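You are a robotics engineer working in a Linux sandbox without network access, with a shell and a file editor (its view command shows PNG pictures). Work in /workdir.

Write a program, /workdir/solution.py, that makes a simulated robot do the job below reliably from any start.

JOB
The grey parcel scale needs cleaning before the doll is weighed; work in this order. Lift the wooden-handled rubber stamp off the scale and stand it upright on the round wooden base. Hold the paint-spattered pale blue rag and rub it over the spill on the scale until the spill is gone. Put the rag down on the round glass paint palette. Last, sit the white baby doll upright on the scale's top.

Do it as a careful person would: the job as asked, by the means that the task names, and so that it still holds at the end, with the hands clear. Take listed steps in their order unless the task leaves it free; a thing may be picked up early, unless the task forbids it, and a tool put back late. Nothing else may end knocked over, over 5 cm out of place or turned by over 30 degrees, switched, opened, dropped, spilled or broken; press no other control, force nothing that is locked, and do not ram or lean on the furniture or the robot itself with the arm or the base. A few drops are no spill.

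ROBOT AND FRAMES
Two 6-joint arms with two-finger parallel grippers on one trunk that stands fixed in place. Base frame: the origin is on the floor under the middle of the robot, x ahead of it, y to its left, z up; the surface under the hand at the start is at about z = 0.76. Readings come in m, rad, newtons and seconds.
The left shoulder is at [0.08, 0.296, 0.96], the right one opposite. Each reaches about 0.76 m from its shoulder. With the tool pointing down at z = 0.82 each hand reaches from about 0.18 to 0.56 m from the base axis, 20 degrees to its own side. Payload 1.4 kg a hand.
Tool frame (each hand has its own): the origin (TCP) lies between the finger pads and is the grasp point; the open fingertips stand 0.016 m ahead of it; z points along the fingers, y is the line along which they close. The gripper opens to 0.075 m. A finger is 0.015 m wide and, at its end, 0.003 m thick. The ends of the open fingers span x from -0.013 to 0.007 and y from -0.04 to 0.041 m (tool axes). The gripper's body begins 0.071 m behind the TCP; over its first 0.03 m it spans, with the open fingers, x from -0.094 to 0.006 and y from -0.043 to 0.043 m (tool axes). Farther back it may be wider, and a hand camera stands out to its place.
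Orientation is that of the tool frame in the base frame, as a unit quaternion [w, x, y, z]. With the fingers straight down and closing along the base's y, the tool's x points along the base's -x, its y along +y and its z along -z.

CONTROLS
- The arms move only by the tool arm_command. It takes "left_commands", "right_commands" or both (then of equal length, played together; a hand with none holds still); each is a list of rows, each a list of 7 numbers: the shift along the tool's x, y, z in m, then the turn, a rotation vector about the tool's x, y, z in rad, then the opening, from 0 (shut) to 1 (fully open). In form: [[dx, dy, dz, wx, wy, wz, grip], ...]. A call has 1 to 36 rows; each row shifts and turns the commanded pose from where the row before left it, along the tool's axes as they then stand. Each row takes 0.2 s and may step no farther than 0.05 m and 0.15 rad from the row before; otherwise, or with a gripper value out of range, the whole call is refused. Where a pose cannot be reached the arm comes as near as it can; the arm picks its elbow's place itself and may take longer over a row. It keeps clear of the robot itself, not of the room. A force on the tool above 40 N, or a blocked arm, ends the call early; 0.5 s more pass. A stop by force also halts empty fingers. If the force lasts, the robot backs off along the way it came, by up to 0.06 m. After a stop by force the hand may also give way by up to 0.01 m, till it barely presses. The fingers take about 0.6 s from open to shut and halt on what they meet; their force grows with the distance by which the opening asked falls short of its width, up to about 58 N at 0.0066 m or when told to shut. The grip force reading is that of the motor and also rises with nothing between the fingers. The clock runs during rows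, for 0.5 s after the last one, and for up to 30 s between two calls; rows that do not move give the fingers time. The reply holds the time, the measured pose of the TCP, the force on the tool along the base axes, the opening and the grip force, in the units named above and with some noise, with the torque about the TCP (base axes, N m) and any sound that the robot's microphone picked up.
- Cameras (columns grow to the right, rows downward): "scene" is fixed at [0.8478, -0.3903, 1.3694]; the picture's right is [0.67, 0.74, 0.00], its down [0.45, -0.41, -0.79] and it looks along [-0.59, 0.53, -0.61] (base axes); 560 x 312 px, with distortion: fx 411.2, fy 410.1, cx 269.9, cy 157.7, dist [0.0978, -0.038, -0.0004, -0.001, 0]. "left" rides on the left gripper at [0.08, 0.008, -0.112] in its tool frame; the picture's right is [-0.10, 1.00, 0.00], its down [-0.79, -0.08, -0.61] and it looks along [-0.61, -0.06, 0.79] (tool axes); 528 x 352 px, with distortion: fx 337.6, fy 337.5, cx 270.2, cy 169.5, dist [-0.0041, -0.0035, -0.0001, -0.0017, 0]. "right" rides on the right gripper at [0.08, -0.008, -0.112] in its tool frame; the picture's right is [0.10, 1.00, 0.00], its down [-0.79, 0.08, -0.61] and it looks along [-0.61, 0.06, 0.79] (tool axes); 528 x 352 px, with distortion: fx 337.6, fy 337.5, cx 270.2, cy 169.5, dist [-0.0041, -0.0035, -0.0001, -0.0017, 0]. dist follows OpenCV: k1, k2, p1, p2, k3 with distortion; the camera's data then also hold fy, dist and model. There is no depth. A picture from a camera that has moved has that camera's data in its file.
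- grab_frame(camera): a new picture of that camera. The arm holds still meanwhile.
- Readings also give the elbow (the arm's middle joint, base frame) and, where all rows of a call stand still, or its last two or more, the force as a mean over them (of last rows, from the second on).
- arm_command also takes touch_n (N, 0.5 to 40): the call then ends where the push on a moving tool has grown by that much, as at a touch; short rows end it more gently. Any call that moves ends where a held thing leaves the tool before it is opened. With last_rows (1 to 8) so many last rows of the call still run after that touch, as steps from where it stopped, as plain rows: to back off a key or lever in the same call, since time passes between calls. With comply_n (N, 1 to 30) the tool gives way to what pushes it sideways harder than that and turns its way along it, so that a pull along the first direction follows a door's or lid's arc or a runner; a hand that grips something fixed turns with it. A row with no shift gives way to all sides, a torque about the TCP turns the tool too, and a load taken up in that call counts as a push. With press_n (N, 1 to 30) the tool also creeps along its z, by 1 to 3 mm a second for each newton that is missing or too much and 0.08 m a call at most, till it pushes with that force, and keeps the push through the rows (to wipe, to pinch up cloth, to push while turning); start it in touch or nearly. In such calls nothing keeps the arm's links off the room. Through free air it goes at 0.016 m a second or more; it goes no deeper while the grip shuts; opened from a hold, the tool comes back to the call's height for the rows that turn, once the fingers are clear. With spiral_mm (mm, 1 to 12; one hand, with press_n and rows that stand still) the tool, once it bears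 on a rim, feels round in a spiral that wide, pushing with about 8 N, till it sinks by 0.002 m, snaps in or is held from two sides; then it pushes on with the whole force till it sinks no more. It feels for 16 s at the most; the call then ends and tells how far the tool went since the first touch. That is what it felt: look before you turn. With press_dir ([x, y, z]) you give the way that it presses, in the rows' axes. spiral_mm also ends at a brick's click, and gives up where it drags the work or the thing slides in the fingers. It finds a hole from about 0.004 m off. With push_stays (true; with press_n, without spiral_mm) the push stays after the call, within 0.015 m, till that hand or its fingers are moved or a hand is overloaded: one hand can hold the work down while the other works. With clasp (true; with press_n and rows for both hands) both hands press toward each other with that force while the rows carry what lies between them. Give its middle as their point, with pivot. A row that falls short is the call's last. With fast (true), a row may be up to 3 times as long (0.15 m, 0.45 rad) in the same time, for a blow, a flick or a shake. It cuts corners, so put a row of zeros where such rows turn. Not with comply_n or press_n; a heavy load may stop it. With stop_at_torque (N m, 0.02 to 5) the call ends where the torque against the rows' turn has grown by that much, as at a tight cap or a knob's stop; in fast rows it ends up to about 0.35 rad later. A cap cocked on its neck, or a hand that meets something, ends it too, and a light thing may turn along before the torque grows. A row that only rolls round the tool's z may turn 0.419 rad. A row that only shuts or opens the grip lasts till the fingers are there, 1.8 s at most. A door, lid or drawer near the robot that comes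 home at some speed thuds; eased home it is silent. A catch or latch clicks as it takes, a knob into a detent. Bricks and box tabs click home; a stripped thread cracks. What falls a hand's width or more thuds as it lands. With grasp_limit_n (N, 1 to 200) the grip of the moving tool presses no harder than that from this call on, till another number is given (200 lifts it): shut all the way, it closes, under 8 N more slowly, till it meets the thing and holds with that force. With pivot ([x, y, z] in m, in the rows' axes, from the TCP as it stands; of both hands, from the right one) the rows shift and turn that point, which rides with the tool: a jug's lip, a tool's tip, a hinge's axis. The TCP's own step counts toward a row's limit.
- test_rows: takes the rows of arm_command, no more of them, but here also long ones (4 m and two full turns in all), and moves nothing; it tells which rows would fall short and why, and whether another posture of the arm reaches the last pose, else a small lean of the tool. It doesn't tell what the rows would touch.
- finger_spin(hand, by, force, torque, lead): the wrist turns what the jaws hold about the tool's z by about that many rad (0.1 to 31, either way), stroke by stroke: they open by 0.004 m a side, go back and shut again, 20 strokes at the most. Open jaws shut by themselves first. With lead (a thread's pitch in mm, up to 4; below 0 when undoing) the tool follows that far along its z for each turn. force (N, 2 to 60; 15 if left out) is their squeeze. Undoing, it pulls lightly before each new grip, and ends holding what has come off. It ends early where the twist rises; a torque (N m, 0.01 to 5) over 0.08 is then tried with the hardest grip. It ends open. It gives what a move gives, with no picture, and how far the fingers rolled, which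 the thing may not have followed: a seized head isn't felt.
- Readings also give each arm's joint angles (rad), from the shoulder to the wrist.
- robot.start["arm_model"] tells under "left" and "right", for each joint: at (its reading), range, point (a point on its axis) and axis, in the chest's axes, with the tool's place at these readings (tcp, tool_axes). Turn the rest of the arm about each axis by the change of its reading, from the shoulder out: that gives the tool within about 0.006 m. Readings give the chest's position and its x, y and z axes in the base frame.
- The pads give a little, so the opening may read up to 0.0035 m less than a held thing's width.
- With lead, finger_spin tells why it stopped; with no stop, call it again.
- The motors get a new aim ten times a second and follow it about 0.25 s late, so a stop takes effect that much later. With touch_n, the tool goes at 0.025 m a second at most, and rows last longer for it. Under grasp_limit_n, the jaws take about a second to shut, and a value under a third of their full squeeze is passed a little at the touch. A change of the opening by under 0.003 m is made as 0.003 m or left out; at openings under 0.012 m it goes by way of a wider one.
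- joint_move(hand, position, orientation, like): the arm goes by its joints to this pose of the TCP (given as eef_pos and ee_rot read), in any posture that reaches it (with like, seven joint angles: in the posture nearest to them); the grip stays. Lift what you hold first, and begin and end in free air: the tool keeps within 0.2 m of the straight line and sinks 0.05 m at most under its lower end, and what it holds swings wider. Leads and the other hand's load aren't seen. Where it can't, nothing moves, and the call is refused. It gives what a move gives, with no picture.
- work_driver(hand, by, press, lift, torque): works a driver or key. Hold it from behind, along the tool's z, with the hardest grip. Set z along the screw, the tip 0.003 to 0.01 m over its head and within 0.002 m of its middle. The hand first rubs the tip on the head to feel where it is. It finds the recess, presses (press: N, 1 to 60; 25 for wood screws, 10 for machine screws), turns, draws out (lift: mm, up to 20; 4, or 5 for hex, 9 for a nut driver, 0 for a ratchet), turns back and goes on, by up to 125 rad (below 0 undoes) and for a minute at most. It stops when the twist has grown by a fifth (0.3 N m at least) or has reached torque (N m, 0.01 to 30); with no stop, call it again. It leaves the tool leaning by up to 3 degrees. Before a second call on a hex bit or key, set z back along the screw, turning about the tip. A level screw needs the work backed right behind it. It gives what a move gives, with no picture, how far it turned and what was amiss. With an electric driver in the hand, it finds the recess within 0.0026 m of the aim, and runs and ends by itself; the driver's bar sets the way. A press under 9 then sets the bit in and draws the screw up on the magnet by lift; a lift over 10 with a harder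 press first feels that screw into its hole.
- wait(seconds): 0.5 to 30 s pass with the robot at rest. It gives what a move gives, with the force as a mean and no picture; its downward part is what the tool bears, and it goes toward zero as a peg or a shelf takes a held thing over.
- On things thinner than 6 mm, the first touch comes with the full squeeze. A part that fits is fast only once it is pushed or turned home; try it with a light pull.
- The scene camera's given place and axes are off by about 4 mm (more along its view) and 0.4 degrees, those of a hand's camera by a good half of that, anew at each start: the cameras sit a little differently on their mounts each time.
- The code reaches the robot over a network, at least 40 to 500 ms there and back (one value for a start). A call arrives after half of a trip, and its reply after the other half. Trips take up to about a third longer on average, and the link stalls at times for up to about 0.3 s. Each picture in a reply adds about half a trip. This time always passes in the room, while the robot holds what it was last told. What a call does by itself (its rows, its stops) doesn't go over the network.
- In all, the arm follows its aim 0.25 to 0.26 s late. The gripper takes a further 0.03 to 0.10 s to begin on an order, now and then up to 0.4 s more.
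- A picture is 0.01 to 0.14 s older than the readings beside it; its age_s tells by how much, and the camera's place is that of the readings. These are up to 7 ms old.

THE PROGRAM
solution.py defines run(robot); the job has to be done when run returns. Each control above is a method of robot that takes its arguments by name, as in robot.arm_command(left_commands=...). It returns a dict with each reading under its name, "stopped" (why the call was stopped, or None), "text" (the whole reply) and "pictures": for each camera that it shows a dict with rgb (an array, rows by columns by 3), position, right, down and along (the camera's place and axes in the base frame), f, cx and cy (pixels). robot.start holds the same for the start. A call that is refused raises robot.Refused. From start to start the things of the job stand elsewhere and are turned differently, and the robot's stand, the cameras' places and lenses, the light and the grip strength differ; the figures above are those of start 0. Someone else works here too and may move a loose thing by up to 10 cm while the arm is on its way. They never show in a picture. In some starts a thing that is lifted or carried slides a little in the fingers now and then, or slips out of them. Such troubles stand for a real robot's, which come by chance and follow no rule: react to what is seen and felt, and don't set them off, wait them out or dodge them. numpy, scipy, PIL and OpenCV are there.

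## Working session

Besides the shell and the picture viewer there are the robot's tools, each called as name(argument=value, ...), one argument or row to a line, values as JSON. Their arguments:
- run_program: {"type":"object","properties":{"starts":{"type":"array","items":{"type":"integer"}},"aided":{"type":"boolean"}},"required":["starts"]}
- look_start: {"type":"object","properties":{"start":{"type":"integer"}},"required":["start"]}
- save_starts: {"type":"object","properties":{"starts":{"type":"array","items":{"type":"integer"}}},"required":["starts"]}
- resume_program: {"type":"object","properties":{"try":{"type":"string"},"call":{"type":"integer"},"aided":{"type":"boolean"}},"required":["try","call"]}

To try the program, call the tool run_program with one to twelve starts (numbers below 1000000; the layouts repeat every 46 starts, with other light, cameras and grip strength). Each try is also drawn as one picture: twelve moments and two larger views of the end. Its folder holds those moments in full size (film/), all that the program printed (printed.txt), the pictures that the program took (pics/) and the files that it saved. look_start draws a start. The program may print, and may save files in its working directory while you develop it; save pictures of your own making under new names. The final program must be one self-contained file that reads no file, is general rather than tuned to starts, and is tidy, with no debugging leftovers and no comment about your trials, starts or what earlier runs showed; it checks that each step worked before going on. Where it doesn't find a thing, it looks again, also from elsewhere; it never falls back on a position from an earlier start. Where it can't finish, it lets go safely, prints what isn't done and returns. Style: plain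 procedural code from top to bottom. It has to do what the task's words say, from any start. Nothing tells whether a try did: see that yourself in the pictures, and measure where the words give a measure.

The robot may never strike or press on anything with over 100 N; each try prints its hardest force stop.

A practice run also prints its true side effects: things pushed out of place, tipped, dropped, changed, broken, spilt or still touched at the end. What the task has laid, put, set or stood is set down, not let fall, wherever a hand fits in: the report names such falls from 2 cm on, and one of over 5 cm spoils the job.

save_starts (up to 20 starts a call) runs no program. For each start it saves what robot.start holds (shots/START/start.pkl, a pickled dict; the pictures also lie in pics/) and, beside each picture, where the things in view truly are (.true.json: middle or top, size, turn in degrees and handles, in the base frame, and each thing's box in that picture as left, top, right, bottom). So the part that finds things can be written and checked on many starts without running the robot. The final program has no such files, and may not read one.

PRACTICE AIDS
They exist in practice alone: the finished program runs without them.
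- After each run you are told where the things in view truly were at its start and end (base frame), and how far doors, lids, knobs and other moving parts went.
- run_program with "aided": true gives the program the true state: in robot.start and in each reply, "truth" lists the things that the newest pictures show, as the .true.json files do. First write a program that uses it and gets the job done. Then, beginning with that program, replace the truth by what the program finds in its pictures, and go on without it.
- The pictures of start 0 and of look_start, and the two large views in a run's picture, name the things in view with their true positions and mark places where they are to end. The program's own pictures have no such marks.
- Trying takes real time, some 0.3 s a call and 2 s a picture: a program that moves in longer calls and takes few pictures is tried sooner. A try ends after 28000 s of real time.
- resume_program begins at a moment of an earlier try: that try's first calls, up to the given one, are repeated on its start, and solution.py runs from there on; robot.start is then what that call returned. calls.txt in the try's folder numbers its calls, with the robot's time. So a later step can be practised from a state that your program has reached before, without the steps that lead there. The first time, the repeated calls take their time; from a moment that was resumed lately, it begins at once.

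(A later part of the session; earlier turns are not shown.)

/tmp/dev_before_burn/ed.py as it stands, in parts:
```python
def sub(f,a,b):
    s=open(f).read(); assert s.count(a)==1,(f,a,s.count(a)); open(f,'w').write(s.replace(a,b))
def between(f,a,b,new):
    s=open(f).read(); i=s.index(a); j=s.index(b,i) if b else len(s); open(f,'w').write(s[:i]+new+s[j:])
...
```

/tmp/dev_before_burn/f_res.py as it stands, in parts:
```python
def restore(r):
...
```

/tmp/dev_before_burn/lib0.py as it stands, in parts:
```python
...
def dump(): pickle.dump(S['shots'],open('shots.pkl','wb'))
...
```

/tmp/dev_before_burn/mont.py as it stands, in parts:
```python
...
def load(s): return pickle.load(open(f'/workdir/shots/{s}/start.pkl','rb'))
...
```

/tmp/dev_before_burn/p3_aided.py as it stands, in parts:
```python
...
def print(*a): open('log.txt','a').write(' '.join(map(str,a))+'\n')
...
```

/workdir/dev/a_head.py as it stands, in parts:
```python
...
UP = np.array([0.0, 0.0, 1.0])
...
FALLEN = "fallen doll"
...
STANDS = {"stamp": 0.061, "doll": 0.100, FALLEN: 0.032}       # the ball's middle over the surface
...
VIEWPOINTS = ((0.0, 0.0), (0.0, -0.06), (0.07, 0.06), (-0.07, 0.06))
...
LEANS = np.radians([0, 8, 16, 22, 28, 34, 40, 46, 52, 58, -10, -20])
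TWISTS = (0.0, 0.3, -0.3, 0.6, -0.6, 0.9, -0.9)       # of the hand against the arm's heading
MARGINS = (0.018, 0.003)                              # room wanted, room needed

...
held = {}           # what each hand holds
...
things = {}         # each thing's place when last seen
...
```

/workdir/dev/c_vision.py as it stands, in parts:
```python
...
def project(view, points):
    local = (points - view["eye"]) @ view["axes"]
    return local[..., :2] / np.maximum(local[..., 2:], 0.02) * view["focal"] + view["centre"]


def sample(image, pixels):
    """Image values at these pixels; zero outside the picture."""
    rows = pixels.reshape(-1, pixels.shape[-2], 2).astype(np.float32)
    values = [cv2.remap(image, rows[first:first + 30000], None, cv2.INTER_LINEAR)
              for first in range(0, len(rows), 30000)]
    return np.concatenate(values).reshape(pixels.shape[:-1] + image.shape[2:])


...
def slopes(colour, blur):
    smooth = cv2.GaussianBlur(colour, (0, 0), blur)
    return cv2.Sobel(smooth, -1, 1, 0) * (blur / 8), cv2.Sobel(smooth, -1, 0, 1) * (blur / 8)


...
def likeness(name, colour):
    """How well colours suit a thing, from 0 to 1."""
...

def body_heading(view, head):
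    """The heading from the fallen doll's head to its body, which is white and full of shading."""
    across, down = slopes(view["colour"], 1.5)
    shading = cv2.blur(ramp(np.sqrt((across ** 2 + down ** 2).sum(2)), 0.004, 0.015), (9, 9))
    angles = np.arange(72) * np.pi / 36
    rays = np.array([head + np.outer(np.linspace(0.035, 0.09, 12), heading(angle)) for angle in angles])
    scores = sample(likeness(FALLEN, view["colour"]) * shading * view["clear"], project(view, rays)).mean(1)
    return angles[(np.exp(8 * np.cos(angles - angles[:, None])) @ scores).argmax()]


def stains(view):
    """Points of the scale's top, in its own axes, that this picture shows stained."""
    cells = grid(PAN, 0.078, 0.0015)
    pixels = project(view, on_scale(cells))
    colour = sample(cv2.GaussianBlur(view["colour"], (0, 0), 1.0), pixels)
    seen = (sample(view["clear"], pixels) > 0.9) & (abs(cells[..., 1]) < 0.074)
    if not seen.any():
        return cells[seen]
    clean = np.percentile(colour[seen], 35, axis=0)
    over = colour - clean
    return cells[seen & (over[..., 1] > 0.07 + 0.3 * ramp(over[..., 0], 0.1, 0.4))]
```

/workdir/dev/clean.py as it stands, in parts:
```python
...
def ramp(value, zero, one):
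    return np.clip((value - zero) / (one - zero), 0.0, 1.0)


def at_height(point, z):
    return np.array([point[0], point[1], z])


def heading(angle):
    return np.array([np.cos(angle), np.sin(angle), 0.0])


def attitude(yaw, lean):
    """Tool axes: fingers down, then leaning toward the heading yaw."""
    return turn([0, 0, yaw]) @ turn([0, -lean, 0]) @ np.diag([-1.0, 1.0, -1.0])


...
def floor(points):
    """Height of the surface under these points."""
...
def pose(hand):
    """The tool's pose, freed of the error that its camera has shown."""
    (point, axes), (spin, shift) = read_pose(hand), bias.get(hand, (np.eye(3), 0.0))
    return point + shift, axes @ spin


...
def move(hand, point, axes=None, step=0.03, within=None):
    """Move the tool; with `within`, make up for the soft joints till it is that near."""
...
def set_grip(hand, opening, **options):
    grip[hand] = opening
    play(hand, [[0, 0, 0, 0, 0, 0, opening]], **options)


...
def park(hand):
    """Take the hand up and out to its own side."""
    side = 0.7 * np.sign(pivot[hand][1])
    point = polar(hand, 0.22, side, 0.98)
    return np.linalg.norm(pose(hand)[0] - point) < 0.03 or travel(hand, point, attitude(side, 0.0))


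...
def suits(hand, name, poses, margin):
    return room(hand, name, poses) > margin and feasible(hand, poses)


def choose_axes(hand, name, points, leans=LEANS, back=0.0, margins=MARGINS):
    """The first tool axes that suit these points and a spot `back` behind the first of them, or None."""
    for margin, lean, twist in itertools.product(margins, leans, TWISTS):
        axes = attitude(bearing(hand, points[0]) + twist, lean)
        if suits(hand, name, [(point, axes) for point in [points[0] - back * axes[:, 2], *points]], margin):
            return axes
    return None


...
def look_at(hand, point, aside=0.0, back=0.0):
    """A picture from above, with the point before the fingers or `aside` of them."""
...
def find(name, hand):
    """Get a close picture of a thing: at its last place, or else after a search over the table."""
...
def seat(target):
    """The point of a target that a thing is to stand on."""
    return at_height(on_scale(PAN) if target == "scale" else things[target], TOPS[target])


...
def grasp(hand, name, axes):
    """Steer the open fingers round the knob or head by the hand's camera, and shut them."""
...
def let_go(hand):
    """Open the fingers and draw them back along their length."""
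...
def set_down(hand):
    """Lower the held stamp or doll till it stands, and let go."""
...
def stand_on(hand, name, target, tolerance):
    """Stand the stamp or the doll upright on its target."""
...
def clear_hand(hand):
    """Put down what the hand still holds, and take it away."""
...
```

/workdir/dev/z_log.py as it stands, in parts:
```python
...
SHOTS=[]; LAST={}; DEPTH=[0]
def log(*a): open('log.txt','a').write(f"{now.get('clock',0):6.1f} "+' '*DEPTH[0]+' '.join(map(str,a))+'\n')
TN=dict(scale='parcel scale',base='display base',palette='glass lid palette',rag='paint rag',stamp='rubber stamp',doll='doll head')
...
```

```bash
cd /workdir/dev; cat d_job.py; cat z_log.py; cat build.sh
```

```text
# ---------------------------------------------------------------- looking for things

def look_at(hand, point, aside=0.0, back=0.0):
    """A picture from above, with the point before the fingers or `aside` of them."""
    distance = flat(point[:3] - pivot[hand])
    angle = bearing(hand, point) + aside / max(distance, 0.25)
    reach = max(0.15, np.interp(distance, (0.22, 0.40, 0.65), (0.15, 0.32, 0.43)) - back)
    axes = attitude(angle, np.interp(distance, (0.40, 0.65), (0.0, 0.33)))
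    while reach < 0.25 and not feasible(hand, [(polar(hand, reach, angle, 0.975), axes)]):
        reach += 0.025
    if hand not in held:
        grip[hand] = 1.0
    travel(hand, polar(hand, reach, angle, 0.975), axes)
    return look(hand)


def confirm(name, hand):
    """Look at a thing's last place from several sides, and follow it if it has moved.  Returns the picture."""
    for _ in range(3):
        last = things[name]
        views = (look_at(hand, last, aside, back) for aside, back in VIEWPOINTS)
        view = next((view for view in views if spot(view, name)), None)
        if not view or flat(things[name] - last) < 0.04:
            return view
    return None


def find(name, hand):
    """Get a close picture of a thing: at its last place, or else after a search over the table."""
    view = confirm(name, hand) if name in things else None
    side = np.sign(pivot[hand][1])
    places = [polar(hand, distance, side * angle, TABLE) for distance, angles in
              ((0.22, (0.4, -0.1, -0.55)), (0.34, (0.5, 0.0, -0.5, -0.95)), (0.52, (0.25, -0.2, -0.6, -1.0)))
              for angle in angles]
    start = things.get(name, polar(hand, 0.4, -0.4 * side, TABLE))[:3]
    for place in sorted(places, key=lambda place: flat(place - start)):
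        if view:
            break
        if spot(look_at(hand, place), name, place, 0.27):
            view = confirm(name, hand)
    if not view:
        things.pop(name, None)
    return view


def calibrate(hand):
    """Learn from the scale's outline how far the hand is turned and shifted against its readings."""
    known = things.get("scale")
    view = find("scale", hand)
    if not view:
        return False
    (point, axes), place, swing = pose(hand), things["scale"], 0.0
    if known is None or flat(place - known) > 0.04:
        known = place
    elif np.cos(known[3] - place[3]) > np.cos(0.18):
        swing = known[3] - place[3]
    things["scale"] = np.array([known[0], known[1], TOPS["scale"], place[3] + swing])
    spin = turn([0, 0, swing])
    bias[hand] = axes.T @ spin @ view["tipped"] @ axes, things["scale"][:3] - point - spin @ (place[:3] - point)
    return True


def has_moved(name):
    """Whether the scene camera sees that a thing has left its noted place, which then follows."""
    last, limit = (overview[name], 0.02) if name in overview else (things[name], 0.035)
    place = locate(look("scene"), name, last, needed=FAIR)
    if place is None:
        return False
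    overview[name], skew = place, things[name] - last
    if flat(place - last) < limit or flat(place - things[name]) < min(flat(skew), 0.03):
        return False
    things[name] = np.append((place + skew if flat(skew) < 0.03 else place)[:2], things[name][2:])
    return True


# ---------------------------------------------------------------- standing the stamp and the doll somewhere

def seat(target):
    """The point of a target that a thing is to stand on."""
    return at_height(on_scale(PAN) if target == "scale" else things[target], TOPS[target])


def plan_carry(hand, name, target):
    """A lean and tool axes that suit both the grasp and the target, so that the thing stays upright."""
    ball, goal = things[name][:3], seat(target) + STANDS[name] * UP
    for margin, lean in itertools.product(MARGINS, LEANS):
        if choose_axes(hand, name, [goal, goal + 0.035 * UP], [lean], 0.06, [margin]) is not None:
            axes = choose_axes(hand, name, [ball, ball + 0.04 * UP], [lean], 0.09, [margin])
            if axes is not None:
                return lean, axes
    return None, None


def grasp(hand, name, axes):
    """Steer the open fingers round the knob or head by the hand's camera, and shut them."""
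    grip[hand] = 1.0
    for back, tolerance in ((0.095, 0.02), (0.05, 0.006), (-0.002, 0.0035)):
        short = axes @ (PAD_X, 0.0, back)
        for _ in range(3):
            aim = things[name][:3] - short
            if pose(hand)[0][2] > TRAVEL_HEIGHT - 0.012 and flat(aim - pose(hand)[0]) > 0.06:
                arrived = travel(hand, aim, axes)
            else:
                arrived = move(hand, aim, axes, step=0.015, within=0.8 * tolerance)
            seen = arrived and (spot(look(hand), name) or spot(look(hand), name))
            off = np.linalg.norm(things[name][:3] - short - pose(hand)[0])
            if not arrived or off > 0.035 or (back > 0 and not seen):
                return False
            if off < tolerance:
                break
    set_grip(hand, 0.0, grasp_limit_n=30)
    if fills_grip(hand, name):
        held[hand] = name
    return hand in held


def let_go(hand):
    """Open the fingers and draw them back along their length."""
    held.pop(hand, None)
    set_grip(hand, 1.0)
    point, axes = pose(hand)
    if point[2] < 0.9:
        move(hand, point - 0.07 * axes[:, 2] + 0.005 * UP, step=0.02)


def set_down(hand):
    """Lower the held stamp or doll till it stands, and let go."""
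    name, point = held[hand], pose(hand)[0]
    standing = floor(point) + STANDS[name]
    if point[2] > standing + 0.035 and not move(hand, at_height(point, standing + 0.025), step=0.015):
        return
    feel_down(hand, TABLE + STANDS[name] - 0.02)
    if hand in held:
        things[name] = np.append(pose(hand)[0], 0.0)
        nudge(hand, 0.007 * UP)
        let_go(hand)


def carry_to(hand, point, axes, within=None):
    """Take the held thing to a pose, low over the table and round or over what is in its way."""
    name, (start, start_axes) = held[hand], pose(hand)
    outward = heading(bearing(hand, (start + point) / 2))
    routes = [path_through(hand, [(point, axes)], 0.02)]
    for shift in (0.05 * outward, -0.05 * outward, 0.1 * outward, -0.1 * outward, 0.12 * UP):
        routes.append(path_through(hand, [(start + shift, start_axes), (point + shift, axes), (point, axes)], 0.02))
    risks = [sum(max(0.012 - room(hand, name, [p]), 0.0) for p in route) for route in routes]
    if not play(hand, rows_through(hand, routes[np.argmin(risks)])):
        return False
    return within is None or move(hand, point, axes, within=within)


def look_past_load(hand, target, lean, height):
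    """Find a target anew with the stamp or the doll in the hand, which hides the picture's middle."""
    name, goal = held[hand], seat(target)
    distance, angle = flat(goal - pivot[hand]), bearing(hand, goal)
    side = 1 if bearing(hand, pose(hand)[0]) > angle else -1
    for z, way, (back, aside) in itertools.product((height, 0.99), (side, -side), OUTLOOKS[name]):
        turned = angle + way * aside / distance
        stop = polar(hand, distance - back, turned, z), attitude(turned, lean)
        if suits(hand, name, [stop], 0.01):
            if not carry_to(hand, *stop):
                return False
            seen = spot(look(hand), target, beyond=0.045 if target in overview else 0.03)
            if has_moved(target) or seen:
                return True
    return False


def carry_over(hand, target, lean, offset):
    """Bring the held thing over its target.  `offset` is by how much the arm, so leaning, has to aim past."""
    name, point = held[hand], pose(hand)[0]
    height = TOPS["scale"] + 0.022 + STANDS[name]
    lifted = np.array([max(point[0], SLAB_FRONT + LOADS[name][-1][0] + 0.02), point[1], height])
    if not move(hand, lifted, step=0.012, within=0.005):
        return False
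    for _ in range(3):
        if not look_past_load(hand, target, lean, height):
            return False
        swing = bearing(hand, seat(target)) - bearing(hand, point)
        goal = at_height(seat(target) + turn([0, 0, swing]) @ offset, height)
        axes = choose_axes(hand, name, [goal, goal - 0.025 * UP], [lean], 0.04)
        if axes is None:
            axes = choose_axes(hand, name, [goal, goal - 0.025 * UP], [lean + 0.06, lean + 0.12], 0.04)
        if axes is None or not carry_to(hand, goal, axes, within=0.004):
            return False
        if not has_moved(target):
            return True
    return False


def stands_on(hand, name, target, tolerance):
    """Whether the hand's camera sees the knob or head at its standing height over the target's middle."""
    view = find(target, hand)
    return bool(view) and spot(view, name, seat(target), 0.06) and flat(things[name][:3] - seat(target)) < tolerance


def stand_on(hand, name, target, tolerance):
    """Stand the stamp or the doll upright on its target."""
    for _ in range(6):
        if not (find(target, hand) and find(name, hand)):
            return False
        seen = things[name][:3]
        lean, axes = plan_carry(hand, name, target)
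        if axes is None:
            return False
        if not grasp(hand, name, axes):
            let_go(hand)
            continue
        origin = pose(hand)
        offset = (origin[0] - seen) * (flat(origin[0] - seen) < 0.03)
        if not carry_over(hand, target, lean, offset) and hand in held:
            carry_to(hand, at_height(origin[0], pose(hand)[0][2]), origin[1], within=0.005)
        if hand in held:
            set_down(hand)
        if hand not in held and stands_on(hand, name, target, tolerance):
            return True
        if hand in held:
            return False
    return False


# ---------------------------------------------------------------- the rag

def find_heap(hand):
    """Look for the crumpled rag where the fingers left it, from several sides if need be."""
    for aside, back in VIEWPOINTS:
        view = look_at(hand, things["rag"], aside, back)
        heap = locate_heap(view, things["rag"])
        if heap is not None:
            things["rag"] = heap
            return view
    return None


def take_rag(hand):
    """Pinch the rag at its middle and lift it."""
    for _ in range(5):
        lies_flat = "rag" not in crumpled or not find_heap(hand)
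        if lies_flat and not find("rag", hand):
            return False
        rag = things["rag"]
        surface = floor(rag[:3])
        axes = choose_axes(hand, "rag", [at_height(rag, surface + 0.015), at_height(rag, 0.92)])
        if axes is None:
            return False
        grip[hand] = 0.8
        travel(hand, at_height(rag, surface + 0.1), axes)
        if lies_flat and not (spot(look(hand), "rag") and flat(things["rag"] - rag) < 0.03):
            continue
        above = at_height(things["rag"], surface + (0.04 if lies_flat else 0.055))
        if not move(hand, above, axes, within=0.005) or (lies_flat and has_moved("rag")):
            continue
        feel_down(hand, surface - 0.01, force=14 if lies_flat else 10)
        level_fingers(hand)
        set_grip(hand, 0.0, grasp_limit_n=200)
        crumpled.add("rag")
        if fills_grip(hand, "rag"):
            held[hand] = "rag"
            move(hand, at_height(pose(hand)[0], TRAVEL_HEIGHT), within=0.012)
        if hand in held:
            return True
        let_go(hand)
    return False


def look_past_rag(hand, target):
    """Find a target anew with the rag in the hand, which hides the picture's middle."""
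    for aside, back in ((0.16, 0.05), (-0.16, 0.05), (0.24, 0.1), (0.05, 0.2)):
        view = look_at(hand, things[target], aside, back)
        if hand not in held:
            return False
        if spot(view, target, beyond=0.025):
            return True
    return False


def inspect_scale(hand):
    """The stained points of the scale's top, or None.  Two pictures, as glare hides a part in each."""
    view = find("scale", hand)
    if not view:
        return None
    points = [stains(view)]
    view = look_at(hand, on_scale(PAN), back=0.1)
    if spot(view, "scale"):
        points.append(stains(view))
    park(hand)
    return np.vstack(points)


def strokes(points, along, margin):
    """Turning points of a zigzag over these points of the scale's top; `along` is 0 or 1, for x or y."""
    points = np.clip(points, PAN - RUB_HALF, PAN + RUB_HALF)
    across = points[:, 1 - along]
    low, high = np.clip([across.min() - margin, across.max() + margin], *(PAN[1 - along] + (-RUB_HALF, RUB_HALF)))
    corners = []
    for count, line in enumerate(np.linspace(low, high, int((high - low) / 0.012) + 2)):
        near = points[abs(across - line) <= abs(across - line).min() + 0.012, along]
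        half = max(np.ptp(near) / 2 + 0.012, 0.04) * (-1) ** count
        for end in (near.min() + near.max()) / 2 + np.array([half, -half]):
            corners.append((line, end, 0.0) if along else (end, line, 0.0))
    return np.clip(corners, PAN - RUB_HALF, PAN + RUB_HALF)


def rub(hand, zigzag):
    """Rub the held rag over the scale's top, from one of these points to the next.  Returns whether it did."""
    if not look_past_rag(hand, "scale"):
        return False
    corners = on_scale(zigzag)
    for name in BALLS.keys() & things.keys():
        away = (corners - things[name][:3]) * (1, 1, 0)
        corners += away * np.maximum((BALLS[name] + 0.072) / flat(away) - 1, 0.0)[:, None]
    middle = corners.mean(0)
    axes = choose_axes(hand, "rag", [middle + 0.15 * UP, *(corners + 0.015 * UP)])
    if axes is None or not travel(hand, middle + 0.045 * UP, axes, within=0.005) or has_moved("scale"):
        return False
    if not feel_down(hand, TOPS["scale"], force=4):
        return False
    height = pose(hand)[0][2]
    poses = path_through(hand, [(at_height(point, height), axes) for point in [*corners, middle]], 0.015)
    return play(hand, rows_through(hand, poses), press_n=3, press_dir=[float(v) for v in -read_pose(hand)[1][2]])


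def wipe_scale(hand, other):
    """Rub the spill with the rag in one hand, till the other hand's camera sees none of it."""
    if not take_rag(hand):
        return False
    waiting, rubs = pose(hand), 0               # over the rag's old place, where the table is free
    for _ in range(12):
        if hand not in held and not take_rag(hand):
            return False
        if not travel(hand, *waiting):
            continue
        points = inspect_scale(other)
        if points is None:
            return False
        specks = 0 if rubs < 3 else 8 if rubs < 6 else 80      # what outlasts many rubs is noise in the picture
        if rubs and len(points) <= specks:
            return True
        points = points if len(points) else grid(PAN, 0.04, 0.04).reshape(-1, 3)
        rubs += rub(hand, strokes(points, 1 - rubs % 2, 0.02 if rubs else 0.006))
    return False


def lies_on_palette(hand):
    """Whether the hand's camera sees the rag on the palette's middle."""
    view = find_heap(hand)
    return bool(view) and spot(view, "palette", needed=FAIR) and flat(things["rag"] - things["palette"]) < 0.05


def lay_rag(hand):
    """Lower the rag onto the palette and let go of it."""
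    for _ in range(5):
        if hand not in held and not take_rag(hand):
            return False
        if not look_past_rag(hand, "palette"):
            continue
        palette = things["palette"][:3]
        axes = choose_axes(hand, "rag", [palette + 0.03 * UP, palette + 0.15 * UP])
        if axes is None:
            return False
        if not travel(hand, palette + 0.14 * UP, axes, within=0.005) or has_moved("palette"):
            continue
        if move(hand, palette + 0.035 * UP, axes, step=0.015, within=0.005):
            things["rag"] = np.append(palette, 0.0)
            let_go(hand)
            if lies_on_palette(hand):
                return True
    return False


# ---------------------------------------------------------------- the job

def prepare():
    """Take a first look over the table and calibrate both hands."""
    for hand in HANDS:
        park(hand)
    view = look("scene")
    for name in ("scale", "base", "palette", "rag", "doll"):
        spot(view, name, np.array([0.42, 0.05, TABLE]), 0.42)
    overview.update(things)
    if not (calibrate("left") and find("palette", "left") and park("left") and calibrate("right")):
        return False
    things["stamp"] = np.append(on_scale(PAN) + STANDS["stamp"] * UP, 0.0)
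    return bool(find("doll", "right"))


def clear_hand(hand):
    """Put down what the hand still holds, and take it away."""
    if held.get(hand) == "rag":
        point = pose(hand)[0]
        move(hand, at_height(point, floor(point) + 0.04), step=0.02)
        let_go(hand)
    elif hand in held:
        set_down(hand)
    return park(hand)


def attempt(step, *arguments):
    """Whether a step works; it doesn't if the robot refuses one of its calls."""
    try:
        return step(*arguments)
    except robot.Refused as refusal:
        print("The robot refused a call:", refusal)
        return False


def run(the_robot):
    global robot
    robot = the_robot
    for record in (now, held, bias, tints, things, overview, crumpled):
        record.clear()
    now.update(robot.start)
    for hand in HANDS:
        grip[hand] = 1.0
        pivot[hand] = at_height(robot.start["arm_model"][hand]["point"][0], now["chest position"][2])

    steps = [("find the things", prepare),
             ("stand the stamp on the wooden base", lambda: stand_on("right", "stamp", "base", 0.025)),
             ("wipe the spill off the scale", lambda: park("right") and wipe_scale("left", "right")),
             ("put the rag on the palette", lambda: lay_rag("left")),
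             ("sit the doll on the scale", lambda: park("left") and stand_on("right", "doll", "scale", 0.035))]
    while steps and attempt(steps[0][1]):
        print("Done:", steps.pop(0)[0])
    for task, _ in steps:
        print("Not done:", task)
    for hand in HANDS:
        attempt(clear_hand, hand)


import pickle, time, traceback
SHOTS=[]; LAST={}; DEPTH=[0]
def log(*a): open('log.txt','a').write(f"{now.get('clock',0):6.1f} "+' '*DEPTH[0]+' '.join(map(str,a))+'\n')
TN=dict(scale='parcel scale',base='display base',palette='glass lid palette',rag='paint rag',stamp='rubber stamp',doll='doll head')
def _true(name):
    t=LAST.get((TN[name],False))
    return None if t is None else np.array(t['handles'][0] if name in BALLS else t['centre'])
def _track(r):
    for t in r.get('truth') or []:
        k=(t['name'],'top' in t)
        if k in LAST and not k[1] and t['name'] in('rubber stamp','display base','paint rag','glass lid palette','baby doll','parcel scale','moss bag'):
            o,c=np.array(LAST[k]['centre']),np.array(t['centre'])
            if np.linalg.norm(o-c)>0.004 and not any(h in t['name'] for h in held.values()): log('MOVED',t['name'],o,'->',c,t.get('yaw'),t.get('tilt'))
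        LAST[k]=t
def _fmt(a):
    if isinstance(a,np.ndarray): return str(a.round(3).tolist()) if a.size<=4 else f'<{a.shape}>'
    if isinstance(a,dict): return 'view'
    if isinstance(a,(float,np.floating)): return f'{a:.3f}'
    if isinstance(a,(tuple,list)): return '('+','.join(map(_fmt,a))+')' if len(a)<4 else '[..]'
    return str(a)
STACK=[]
def _wrap(fn):
    f=globals()[fn]
    def g(*a,**k):
        log('>',fn,*map(_fmt,a)); DEPTH[0]+=1; STACK.append(fn)
        try: r=f(*a,**k)
        finally: DEPTH[0]-=1; STACK.pop()
        extra=''
        if a and isinstance(a[0],str) and a[0] in HANDS: h=a[0]; extra=f"tcp {_fmt(pose(h)[0])} op {now[h+'_opening']} {now[h+'_finger_force']} Fz {now[h+'_wrist_force'][2]}"
        if fn=='calibrate' and r: extra=f"bias {np.degrees(Rotation.from_matrix(bias[h][0]).as_rotvec()).round(1)} {_fmt(bias[h][1])}"
        if fn in('carry_over','set_down','grasp'): extra+=' '+' '.join(f"{n}:{LAST[n,False]['centre']} tilt {LAST[n,False].get('tilt')}" for n in('rubber stamp','baby doll') if (n,False) in LAST)
        log('<',fn,_fmt(r),extra); return r
    globals()[fn]=g
for _f in WRAP:
    if _f in globals(): _wrap(_f)
_play=play
def play(hand,rows,**o):
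    was=held.get(hand); ok=_play(hand,rows,**o)
    if not ok: log('STOP',hand,was,held.get(hand),STOPS[-1:],_fmt(pose(hand)[0]),now[hand+'_opening'])
    return ok
_look=look
def look(c):
    v=_look(c); v['index']=len(SHOTS)-1; return v
_grab=grab
def grab(c):
    n=len(SHOTS); p=_grab(c); k=len(SHOTS)-n
    SHOTS[n:]=[s for s in SHOTS[n:] if s['pic'] is p]
    if k>1: log('BRACKET',c,k,round(burnt_out(p),3))
    return p
_locate=locate; _rating=rating; RATES=[]
def rating(v,n,p):
    r=_rating(v,n,p); RATES.append((round(float(r),2),p)); return r
def locate(v,name,middle,*a,**k):
    RATES.clear(); t0=time.time(); p=_locate(v,name,middle,*a,**k); T=_true(name); ok=p is not None; last=things.get(name)
    mine=[r for r,q in RATES if ok and q is p]; other=[r for r,q in RATES if not ok or flat(q-p)>0.02]
    log('spot' if ok else 'MISS',name,f"#{v['index']}",v['hand'] or 'scene',_fmt(p) if ok else '','r',mine or [0],'other',max(other,default=None),'shift',None if last is None or not ok else (1e3*(p-last)[:3]).round().astype(int),'err',None if T is None or not ok else (1e3*(p[:3]-T)).round().astype(int),f'{time.time()-t0:.1f}s')
    return p
STOPS=[]
class Spy:
    def __init__(s,r): s.r=r; s.start=r.start; s.Refused=r.Refused
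    def __getattr__(s,k): return getattr(s.r,k)
    def arm_command(s,**k):
        r=s.r.arm_command(**k); _track(r)
        if r['stopped']: STOPS.append(r['stopped'])
        snd=[l for l in r['text'].split('\n') if 'sound' in l.lower() or 'heard' in l.lower()]
        if snd: log('SOUND',snd)
        return r
    def grab_frame(s,camera):
        r=s.r.grab_frame(camera=camera); _track(r)
        SHOTS.append(dict(cam=camera,tag='/'.join(STACK[-2:]),pic=r['pictures'][camera],truth=list(LAST.values()),r={k:v for k,v in now.items() if k not in('pictures','truth','arm_model')},bias=dict(bias),held=dict(held),things=dict(things),crumpled=set(crumpled),tints={k:list(v) for k,v in tints.items()}))
        return r
_run=run
def run(r):
    SHOTS.clear(); LAST.clear(); _track(r.start)
    try: _run(Spy(r))
    except Exception: log(traceback.format_exc()); raise
    finally: log('END'); pickle.dump(SHOTS,open('shots.pkl','wb'))
#!/bin/bash
cd /workdir/dev
cat a_head.py b_motion.py c_vision.py d_job.py > clean.py
if [ "$1" = clean ]; then cp clean.py ../solution.py; else
(cat clean.py; echo; echo "WRAP='calibrate find grasp plan_carry carry_over look_past_load set_down stands_on stand_on take_rag look_past_rag inspect_scale rub lay_rag lies_on_palette has_moved feel_down level_fingers pinch raise_fallen plan_raise'.split()"; cat z_log.py; [ -n "$1" ] && cat $1) > ../solution.py; fi
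python -m py_compile ../solution.py && wc -l clean.py
```

```bash
cd /workdir/dev; cat f_drop2.py; echo -----; cat mk_pinch.py; echo -----; cat ed.py; echo -----; cat t_fall.py; echo ----; cat off.py; ls; ls ../runs | tail -30
```

```text
RNG=[None]
def info(name):
    if name=='doll': b=LAST['baby doll',False]; return np.array(LAST['doll head',False]['centre']),np.array(b['centre']),b.get('tilt')
    b=LAST['rubber stamp',False]; return np.array(b['handles'][0]),np.array(b['centre']),b.get('tilt')
def drops(hand,name,target):
    rng=RNG[0]
    for k in range(4):
        if not (find(target,hand) and find(name,hand)): return
        lean,axes=plan_carry(hand,name,target)
        if axes is None or not grasp(hand,name,axes): let_go(hand); continue
        p=pose(hand)[0]; height=TOPS['scale']+0.022+STANDS[name]
        move(hand,[max(p[0],0.255),p[1],height],step=0.012,within=0.005)
        goal=at_height(seat(target),height); t=rng.uniform(0.3,0.8)
        if name=='stamp' and k: goal=at_height(on_scale(PAN)+(0.05,-0.2,0),height)
        start=pose(hand); mid=start[0]+t*(goal-start[0]); ax=attitude(bearing(hand,mid),lean)
        rows=rows_through(hand,path_through(hand,[(mid,ax),(mid+0.06*(goal-p)/np.linalg.norm(goal-p),ax)],0.02))
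        for r in rows[-3:]: r[6]=1.0
        held.pop(hand); grip[hand]=1.0; play(hand,rows); now.update(robot.wait(seconds=1.5)); p=pose(hand)[0]; let_go(hand)
        things[name]=np.append(at_height(p,things[name][2]),0)
        STACK.append('fallen'+name); look_at(hand,p); STACK.pop()
        ball,body,tilt=info(name); log('DROP',name,k,_fmt(p),'ball',_fmt(ball),'body',_fmt(body),'tilt',tilt,'axis',_fmt((body-ball)/np.linalg.norm(body-ball)))
        if tilt and tilt>30:
            STACK.append('lying'+name); look_at(hand,ball); look_at(hand,ball,back=0.06); look_at(hand,ball,aside=0.05); look('scene'); STACK.pop(); things.pop(name); return
def job(r):
    global robot
    robot=r; now.update(r.start); RNG[0]=np.random.default_rng(int(abs(r.start['pictures']['scene']['position'][0])*1e4))
    for hand in HANDS:
        grip[hand]=1.0; pivot[hand]=at_height(robot.start["arm_model"][hand]["point"][0], now["chest position"][2])
    prepare(); drops('right','stamp','base'); drops('right','doll','scale'); clear_hands()
_run=job
-----
import pickle,sys,numpy as np
np.set_printoptions(threshold=10000)
run,shot,body=sys.argv[1],int(sys.argv[2]),open(sys.argv[3]).read()
s=pickle.load(open(f'/workdir/runs/{run}/shots.pkl','rb'))[shot]
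L=lambda a: f"np.array({np.asarray(a).tolist()})"
out="def restore(r):\n    global robot\n    robot=Spy(r); now.update(r.start); _track(r.start)\n"
out+="    pivot.update(left=np.array([0.06,0.3,0.96]),right=np.array([0.06,-0.3,0.96])); grip.update(left=1.0,right=1.0)\n"
for h,(a,b) in s['bias'].items(): out+=f"    bias['{h}']=({L(a)},{L(b)})\n"
for k,v in s['things'].items(): out+=f"    things['{k}']={L(v)}\n"
for k,v in s['tints'].items(): out+=f"    tints['{k}']=[{L(np.median(v,axis=0))}]*5\n"
open('f_res.py','w').write(out+body)
-----
def sub(f,a,b):
    s=open(f).read(); assert s.count(a)==1,(f,a,s.count(a)); open(f,'w').write(s.replace(a,b))
def between(f,a,b,new):
    s=open(f).read(); i=s.index(a); j=s.index(b,i) if b else len(s); open(f,'w').write(s[:i]+new+s[j:])
A,B,C,D,Z='a_head.py','b_motion.py','c_vision.py','d_job.py','z_log.py'
-----
exec(open('/workdir/dev/off.py').read())
import os,re,multiprocessing as mp
cv2.setNumThreads(1)
src=open('clean.py').read(); body=src[src.index('def locate('):src.index('def spot(')]
exec(body.replace("        if merit > best:","        MER.append((merit,place))\n        if merit > best:")); MER=[]
def info(s,run,i):
    if run=='046_start3146':
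        return (np.array([0.259,-0.217,0.793]),np.array([0.305,-0.173,0.785]),84) if i>=35 else (np.array([0.378,-0.167,0.86]),np.array([0.377,-0.168,0.795]),0)
    T={t['name']:t for t in s['truth'] if 'top' not in t}
    if 'doll head' not in T or 'baby doll' not in T: return None
    return np.array(T['doll head']['centre']),np.array(T['baby doll']['centre']),T['baby doll']['tilt']
def job(run):
    S=shots(run); prev=None; out=[]
    for i,s in enumerate(S):
        I=info(s,run,i)
        if I is None or 'doll' in s['held'].values() or s['held'] or s['cam']=='scene' or s['cam'] not in s['bias']: continue
        ball,bd,tilt=I
        if run[:3] in ('029','033','045') and not s['tag'].endswith(('find','stands_on')): continue
        v=view_of(s); px=project(v,ball)
        if not (30<px[0]<500 and 20<px[1]<260) or sample(v['clear'],px[None,None])[0,0]<0.9: continue
        key=np.r_[ball,v['eye']]
        if prev is not None and np.abs(key-prev).max()<0.015: continue
        prev=key; res={}
        for name in ('doll',FALLEN):
            MER.clear(); locate(dict(v),name,ball+(0.03,-0.03,0),0.16,False); res[name]=list(MER)
        good=lambda q: np.linalg.norm(q[:3]-ball)<0.025
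        mine=FALLEN if tilt>30 else 'doll'
        t=max([(m,q) for m,q in res[mine] if good(q)],default=(0,None),key=lambda x:x[0])
        fu=max([m for m,q in res['doll'] if not good(q)],default=0); fl=max([m for m,q in res[FALLEN] if not good(q)],default=0)
        he=None
        if tilt>30 and t[1] is not None: he=round((np.degrees(body_heading(v,t[1][:3])-np.arctan2(*(bd-ball)[1::-1]))+180)%360-180)
        out.append((run,i,s['cam'],tilt,round(np.linalg.norm(ball-v['eye']),2),round(t[0],2),round(fu,2),round(fl,2),he,px.round().astype(int).tolist()))
    return out
runs=[r.split('/')[-2] for a in sys.argv[1:] for r in sorted(glob.glob(f'/workdir/runs/{a}*/shots.pkl'))]
with mp.Pool() as P: R=sum(P.map(job,runs,1),[])
pickle.dump(R,open('fall.pkl','wb'))
for r in R:
    if r[3]>30: print(r[0][4:].replace('start',''),*[float(x) if isinstance(x,np.floating) else x for x in r[1:]])
U=np.array([r[5:8] for r in R if r[3]<=30]); print('upright n',len(U),'true pct',np.percentile(U[:,0],[2,10,50]),'false lying',np.percentile(U[:,2],[50,90,98,100]), 'lying>true',(U[:,2]>U[:,0]).sum())
----
import pickle,glob,sys,time
from mont import *
exec(open('/workdir/dev/clean.py').read())
pivot.update(left=np.array([0.06,0.3,0.96]),right=np.array([0.06,-0.3,0.96]))
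TN=dict(scale='parcel scale',base='display base',palette='glass lid palette',rag='paint rag',stamp='rubber stamp',doll='doll head')
def shots(run): return pickle.load(open(f'/workdir/runs/{run}/shots.pkl','rb'))
class Fake:
    def grab_frame(s,camera): return {'pictures':{camera:s.pic}}
robot=Fake()
def state(s):
    for d,k in ((now,'r'),(bias,'bias'),(held,'held'),(things,'things')): d.clear(); d.update(s[k])
    for h in bias:
        if np.ndim(bias[h][1])==0: bias[h]=(bias[h][0],bias[h][1]*UP)
    crumpled.clear(); crumpled.update(set(s.get('handled',s.get('crumpled',())))&{'rag'})
    tints.clear(); tints.update({k:list(v) for k,v in s['tints'].items()})
def view_of(s):
    state(s); robot.pic=s['pic']; return look(s['cam'])
def true(s,name):
    for t in s['truth']:
        if t['name']==TN[name] and 'top' not in t: return np.array(t['handles'][0] if name in BALLS else t['centre'])
def br(im):
    m=np.percentile(im,97); return np.clip(im*(max(1,200/m)),0,255).astype(np.uint8)
a_head.py
b_motion.py
b_pinch.py
bias.pkl
build.sh
c_vision.py
clean.py
d_job.py
data.py
ed.py
f_drop2.py
f_dropdata.py
f_mv.py
f_rag.py
f_res.py
f_sw.py
f_tp.py
f_up.py
fall.pkl
feat.pkl
geo.py
gt.pkl
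gt.py
gtall.py
heaps.pkl
kin.py
kin2.py
lib0.py
m1.png
m2.png
mk_pinch.py
mont.py
off.py
p1_motion.py
p2_vision.py
p3_aided.py
pick.py
q1_motion.py
show.py
stats.py
t_burn.py
t_cal.py
t_circ.py
t_col.py
t_cover.py
t_det.py
t_err.py
t_expo.py
t_fall.py
t_feat.py
t_gr.py
t_head.py
t_heap.py
t_hp.py
t_hp2.py
t_hp3.py
t_kin2.py
t_lean.py
t_ly.py
t_ly2.py
t_over.py
t_pal.py
t_pal2.py
t_place.py
t_size.py
t_spill.py
t_up.py
t_up2.py
t_vis.py
v_ball.py
v_end.py
v_fit.py
v_heap.py
v_lay.py
v_ly.py
x_blind.py
z_log.py
034_start34
034_start35
034_start36
034_start37
034_start38
034_start39
034_start40
034_start41
034_start42
034_start43
035_start40
036_start40
045_start3016
045_start3031
045_start3082
045_start3103
045_start3129
045_start40
046_start3010
046_start3017
046_start3032
046_start3051
046_start3099
046_start3104
046_start3135
046_start3136
046_start3139
046_start3146
046_start3163
046_start3164
```

```bash
cd /workdir; sed -n '/stand_on right doll/,$p' runs/046_start3146/log.txt | cut -c1-200 | head -60; sed -n 150,165p runs/046_start3146/calls.txt | cut -c1-160; python - <<'E'
import pickle,glob
s=pickle.load(open(glob.glob('shots/3146/start.pkl')[0],'rb'))
print(s['arm_model']['right']['range'])
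E
```

```text
 204.6 > stand_on right doll scale 0.035
 204.6  > find scale right
 209.0   spot scale #28 right [0.283, 0.168, 0.779, 0.003] r [0.83] other 0.09 shift [-1  3  0] err None 0.5s
 209.0  < find view 
 209.0  > find doll right
 212.4   spot doll #29 right [0.381, -0.163, 0.853, -0.0] r [0.75] other None shift [ 1 -1  0] err None 0.6s
 212.4  < find view 
 212.4  > plan_carry right doll scale
 212.4  < plan_carry (0.489,<(3, 3)>) tcp [0.31, -0.189, 0.975] op 0.075 0.0 Fz 2.6
 212.4  > grasp right doll <(3, 3)>
 215.8   spot doll #30 right [0.379, -0.163, 0.852, 0.0] r [0.81] other None shift [-2  0  0] err None 0.7s
 218.5   spot doll #31 right [0.378, -0.16, 0.853, 0.0] r [0.7] other 0.37 shift [-1  2  1] err None 0.9s
 221.5   spot doll #32 right [0.375, -0.16, 0.855, 0.0] r [0.64] other 0.19 shift [-3  1  2] err None 1.0s
 226.0   spot doll #33 right [0.37, -0.161, 0.859, -0.0] r [0.63] other None shift [-5 -1  4] err None 0.9s
 230.5   spot doll #34 right [0.378, -0.159, 0.855, -0.0] r [0.6] other None shift [ 7  1 -4] err None 1.0s
 233.7  < grasp True tcp [0.368, -0.162, 0.856] op 0.0548 30.2 Fz -0.4 
 233.7  > carry_over right scale 0.489 [-0.014, 0.001, 0.003]
 236.3   > look_past_load right scale 0.489 0.900
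 241.4    STOP right doll None ['stopped in row 5 (right hand): the held thing left the tool; the commanded pose is now the measured one'] [0.347, -0.085, 0.907] 0.0
 241.4   < look_past_load False tcp [0.347, -0.085, 0.907] op 0.0 39.4 Fz 0.0
 241.4  < carry_over False tcp [0.347, -0.085, 0.907] op 0.0 39.4 Fz 0.0 
 241.4  > stands_on right doll scale 0.035
 241.4   > find scale right
 245.0    spot scale #35 right [0.283, 0.168, 0.778, 0.003] r [0.83] other 0.14 shift [0 0 0] err None 0.5s
 245.0   < find view 
 245.0   MISS doll #35 right  r [0] other 0.35 shift None err None 0.5s
 245.0  < stands_on False tcp [0.218, 0.033, 0.982] op 0.0748 0.0 Fz -3.9
 245.0  > find scale right
 247.5   spot scale #36 right [0.284, 0.168, 0.778, 0.002] r [0.82] other 0.09 shift [1 0 0] err None 0.5s
 247.5  < find view 
 247.5  > find doll right
 250.6   MISS doll #37 right  r [0] other 0.28 shift None err None 0.7s
 252.9   MISS doll #38 right  r [0] other 0.26 shift None err None 0.7s
 256.1   MISS doll #39 right  r [0] other 0.18 shift None err None 0.7s
 259.1   MISS doll #40 right  r [0] other 0.26 shift None err None 0.7s
 261.5   MISS doll #41 right  r [0] other 0.31 shift None err None 0.7s
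 264.3   MISS doll #42 right  r [0] other 0.24 shift None err None 0.6s
 267.3   MISS doll #43 right  r [0] other 0.52 shift None err None 0.8s
 270.5   MISS doll #44 right  r [0] other 0.45 shift None err None 0.6s
 274.4   MISS doll #45 right  r [0] other 0.54 shift None err None 0.6s
 277.1   MISS doll #46 right  r [0] other 0.33 shift None err None 0.6s
 281.0   MISS doll #47 right  r [0] other 0.32 shift None err None 0.7s
 284.7   MISS doll #48 right  r [0] other 0.34 shift None err None 0.7s
 288.9   MISS doll #49 right  r [0] other 0.31 shift None err None 0.6s
 291.5   MISS doll #50 right  r [0] other 0.31 shift None err None 0.6s
 294.2   MISS doll #51 right  r [0] other 0.24 shift None err None 0.7s
 294.2  < find None 
 294.2 < stand_on False tcp [0.42, -0.4, 0.979] op 0.0748 0.2 Fz -4.5
 297.4 END
150 230.9 s grab_frame
151 233.7 s arm_command
152 235.3 s arm_command
153 236.3 s arm_command
154 236.7 s test_rows
155 239.1 s arm_command
156 241.4 s wait
157 242.7 s arm_command
158 245.0 s arm_command
159 245.3 s grab_frame
160 247.5 s arm_command
161 247.8 s grab_frame
162 250.6 s arm_command
163 250.9 s grab_frame
164 252.9 s arm_command
165 253.2 s grab_frame
[[-2.58309, 3.01942], [-1.53589, 2.05949], [0.0, 0.0], [0.03491, 3.05433], [-1.53589, 1.53589], [0.03491, 3.10669], [-2.05949, 2.05949]]
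```

```bash
cd /workdir/dev; python - <<'E'
exec(open('ed.py').read())
between(C,'def body_heading(','def stains(','''def body_signs(view, points):
    """How much the picture looks like the doll's body at these points, white and shaded, and which it shows."""
    across, down = slopes(view["colour"], 1.5)
    shading = cv2.blur(ramp(np.sqrt((across ** 2 + down ** 2).sum(2)), 0.004, 0.015), (9, 9))
    pixels = project(view, points)
    clear = sample(view["clear"], pixels)
    return np.array([sample(likeness(FALLEN, view["colour"]) * shading, pixels) * clear, clear])


''')
sub(B,'def choose_axes(hand, name, points, leans=LEANS, back=0.0, margins=MARGINS):','def choose_axes(hand, name, points, leans=LEANS, back=0.0, margins=MARGINS, twists=TWISTS):')
sub(B,'itertools.product(margins, leans, TWISTS)','itertools.product(margins, leans, twists)')
sub(A,"MARGINS = (0.018","FAR_TWISTS = (1.2, -1.2, 1.5, -1.5, 1.8, -1.8, 2.1, -2.1)\nMARGINS = (0.018")
sub(D,'''# ---------------------------------------------------------------- the rag
''','''# ---------------------------------------------------------------- raising the doll after a fall

def body_heading(hand):
    """The heading from the fallen doll's head to its body, as seen from several sides."""
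    head, angles = things[FALLEN][:3], np.arange(72) * np.pi / 36
    rays = np.array([head + np.outer(np.linspace(0.035, 0.09, 12), heading(angle)) for angle in angles])
    signs, seen = sum(body_signs(look_at(hand, head, aside, back), rays) for aside, back in VIEWPOINTS)
    scores = (signs / (seen + 0.2)).mean(1)
    return angles[(np.exp(8 * np.cos(angles - angles[:, None])) @ scores).argmax()]


def plan_raising(hand, toward):
    """Tool axes to take the fallen doll's head with, and a pose a quarter turn on, in which the doll sits."""
    head = things[FALLEN][:3]
    goals = [place + STANDS["doll"] * UP for place in (at_height(head, floor(head)), seat("scale"))]
    for margin, lean, way, goal in itertools.product(MARGINS, np.radians([40, 30, 20]), (-1, 1), goals):
        axes = attitude(toward + (way < 0) * np.pi, way * lean)
        if suits(hand, FALLEN, [(point, axes) for point in (head - 0.095 * axes[:, 2], head, head + 0.1 * UP)], margin):
            upright = choose_axes(hand, FALLEN, [goal, goal + 0.05 * UP], [way * (lean - np.pi / 2)], 0.07, [margin],
                                  TWISTS + FAR_TWISTS)
            if upright is not None:
                return axes, goal, upright
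    return None


def raise_doll(hand):
    """Take the fallen doll by its head, turn it upright and sit it down."""
    things.pop("doll", None)
    plan = find(FALLEN, hand) and plan_raising(hand, body_heading(hand))
    if not plan:
        return False
    axes, goal, upright = plan
    if not grasp(hand, FALLEN, axes):
        let_go(hand)
        return False
    if not move(hand, pose(hand)[0] + 0.125 * UP, step=0.012) or not move(hand, goal + 0.05 * UP, upright, within=0.005):
        return False
    held[hand], things["doll"] = "doll", things.pop(FALLEN)
    set_down(hand)
    return hand not in held


def seat_doll():
    """Sit the doll on the scale; if it has fallen over on the way, raise it first."""
    for hand in ("right", "left", "right", None):
        if park("left") and stand_on("right", "doll", "scale", 0.035):
            return True
        if held or not hand:
            return False
        park("right")
        raise_doll(hand)


# ---------------------------------------------------------------- the rag
''')
sub(D,'lambda: park("left") and stand_on("right", "doll", "scale", 0.035))]','seat_doll)]')
E
sed -i 's/pinch raise_fallen plan_raise/raise_doll plan_raising body_heading/' build.sh
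cat > body.py <<'E'
TN[FALLEN]='doll head'
def run(r):
    SHOTS.clear(); LAST.clear(); restore(r)
    try:
        set_grip('right',1.0); things.pop('doll',None)
        log('RAISED',raise_doll('right'))
        log('SEATED',stand_on('right','doll','scale',0.035)); clear_hand('right')
    except Exception: log(traceback.format_exc()); raise
    finally: log('END'); pickle.dump(SHOTS,open('shots.pkl','wb'))
E
python mk_pinch.py 046_start3146 35 body.py; ./build.sh f_res.py
```

```text
1185 clean.py
```

resume_program(
  try="046_start3146",
  call=158,
  aided=true,
)

```text
start 3146: the program ran to its end; ended at 317 s after 55 calls; force stops 0; side effects: doll tipped; picture: runs/047_start3146/film.png
truly, at the start (base frame, m): rubber stamp middle [0.347, 0.159, 0.817], turned -106.0 degrees; display base top [0.516, -0.058, 0.771], turned -72.0 degrees; paint rag middle [0.253, 0.408, 0.761], its own corners [[0.143, 0.501, 0.761], [0.158, 0.304, 0.761], [0.356, 0.318, 0.761], [0.341, 0.515, 0.761]], 100% lying open; glass lid palette middle [0.491, 0.389, 0.768], turned 122.0 degrees; baby doll middle [0.377, -0.168, 0.795], turned -44.0 degrees; parcel scale pan top [0.298, 0.17, 0.778], turned -90.0 degrees; parcel scale tare button middle [0.194, 0.115, 0.779], slid to -0.0 (shut 0.0, open 0.002); parcel scale middle [0.28, 0.17, 0.769], turned -90.0 degrees; doll left arm middle [0.365, -0.131, 0.805], turned to -0.0 degrees (shut 0.0, open 60.0); doll head middle [0.378, -0.167, 0.86], turned to 0.0 degrees (shut 0.0, open 90.0); doll left leg middle [0.38, -0.128, 0.771], turned to -0.0 degrees (shut 0.0, open 80.0); doll right arm middle [0.415, -0.179, 0.805], turned to -0.0 degrees (shut 0.0, open 60.0); doll right leg middle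 [0.417, -0.164, 0.771], turned to -0.0 degrees (shut 0.0, open 80.0); silicone finger cap middle [0.448, 0.557, 0.767], turned 161.0 degrees; moss bag middle [0.529, 0.14, 0.77]; display base middle [0.516, -0.058, 0.766], turned -72.0 degrees
truly, at the end (base frame, m): rubber stamp middle [0.508, -0.062, 0.811], turned -169.0 degrees; display base top [0.516, -0.058, 0.771], turned -72.0 degrees; paint rag middle [0.487, 0.395, 0.785], its own corners [[0.517, 0.401, 0.778], [0.454, 0.435, 0.773], [0.479, 0.395, 0.777], [0.535, 0.356, 0.773]], 32% lying open; glass lid palette middle [0.491, 0.389, 0.768], turned 122.0 degrees; baby doll middle [0.305, -0.173, 0.785], turned -45.0 degrees; parcel scale pan top [0.298, 0.17, 0.778], turned -90.0 degrees; doll head middle [0.259, -0.217, 0.793], turned to 0.1 degrees (shut 0.0, open 90.0); silicone finger cap middle [0.448, 0.557, 0.767], turned 161.0 degrees; doll right arm middle [0.32, -0.199, 0.812], turned to -0.0 degrees (shut 0.0, open 60.0); parcel scale middle [0.28, 0.17, 0.769], turned -90.0 degrees; doll right leg middle [0.337, -0.166, 0.819], turned to 0.0 degrees (shut 0.0, open 80.0); silicone finger cap middle [0.5, 0.573, 0.767], turned -137.0 degrees; doll left leg middle [0.302, -0.131, 0.806], turned to 0.0 degrees (shut 0.0, open 80.0); parcel scale tare button middle [0.194, 0.115, 0.779], slid to -0.0 (shut 0.0, open 0.002)
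truly, parts that move: parcel scale tare button slides from 0 (shut) to 2 (open) mm: -0 at the start, -0 to -0 on the way, -0 at the end; doll left arm turns from 0 (shut) to 60 (open) degrees: -0 at the start, -0 to -0 on the way, -0 at the end; doll head turns from 0 (shut) to 90 (open) degrees: 0 at the start, 0 to 0.1 on the way, 0.1 at the end; doll left leg turns from 0 (shut) to 80 (open) degrees: -0 at the start, -0 to -0 on the way, 0 at the end; doll right arm turns from 0 (shut) to 60 (open) degrees: -0 at the start, -0 to -0 on the way, -0 at the end; doll right leg turns from 0 (shut) to 80 (open) degrees: -0 at the start, -0 to -0 on the way, 0 at the end
```

```bash
cd /workdir; cut -c1-190 runs/047_start3146/log.txt | head -40
```

```text
 246.0 > raise_doll right
 246.0  > find fallen doll right
 248.2   MISS fallen doll #0 right  r [0] other 0.26 shift None err None 0.7s
 251.1   MISS fallen doll #1 right  r [0] other 0.49 shift None err None 0.6s
 253.8   MISS fallen doll #2 right  r [0] other 0.3 shift None err None 0.6s
 257.1   MISS fallen doll #3 right  r [0] other 0.37 shift None err None 0.6s
 260.4   spot fallen doll #4 right [0.259, -0.214, 0.788, -0.0] r [0.83] other 0.23 shift None err [ 0  3 -5] 0.6s
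 263.0   spot fallen doll #5 right [0.256, -0.215, 0.792, 0.0] r [0.85] other None shift [-3 -1  4] err [-3  2 -1] 0.6s
 263.0  < find view 
 263.0  > body_heading right
 272.4  < body_heading 0.785 tcp [0.209, -0.281, 0.975] op 0.0748 0.2 Fz -0.6
 272.4  > plan_raising right 0.785
 272.4  < plan_raising None tcp [0.209, -0.281, 0.975] op 0.0748 0.2 Fz -0.6
 272.4 < raise_doll False tcp [0.209, -0.281, 0.975] op 0.0748 0.2 Fz -0.6
 272.4 RAISED False
 272.4 > stand_on right doll scale 0.035
 272.4  > find scale right
 275.9   spot scale #10 right [0.283, 0.168, 0.778, 0.005] r [0.83] other 0.14 shift [-1  0  0] err [ 3 -2  9] 0.6s
 275.9  < find view 
 275.9  > find doll right
 279.2   MISS doll #11 right  r [0] other 0.29 shift None err None 0.6s
 282.0   MISS doll #12 right  r [0] other 0.36 shift None err None 0.6s
 284.8   MISS doll #13 right  r [0] other 0.37 shift None err None 0.6s
 288.1   MISS doll #14 right  r [0] other 0.24 shift None err None 0.6s
 291.5   MISS doll #15 right  r [0] other 0.55 shift None err None 0.6s
 294.5   MISS doll #16 right  r [0] other 0.56 shift None err None 0.6s
 297.9   MISS doll #17 right  r [0] other 0.32 shift None err None 0.6s
 302.3   MISS doll #18 right  r [0] other 0.33 shift None err None 0.5s
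 307.1   MISS doll #19 right  r [0] other 0.33 shift None err None 0.6s
 311.4   MISS doll #20 right  r [0] other 0.23 shift None err None 0.6s
 314.2   MISS doll #21 right  r [0] other 0.29 shift None err None 0.6s
 314.2  < find None 
 314.2 < stand_on False tcp [0.297, -0.427, 0.975] op 0.0748 0.1 Fz 2.6
 314.2 SEATED False
 316.5 END
```

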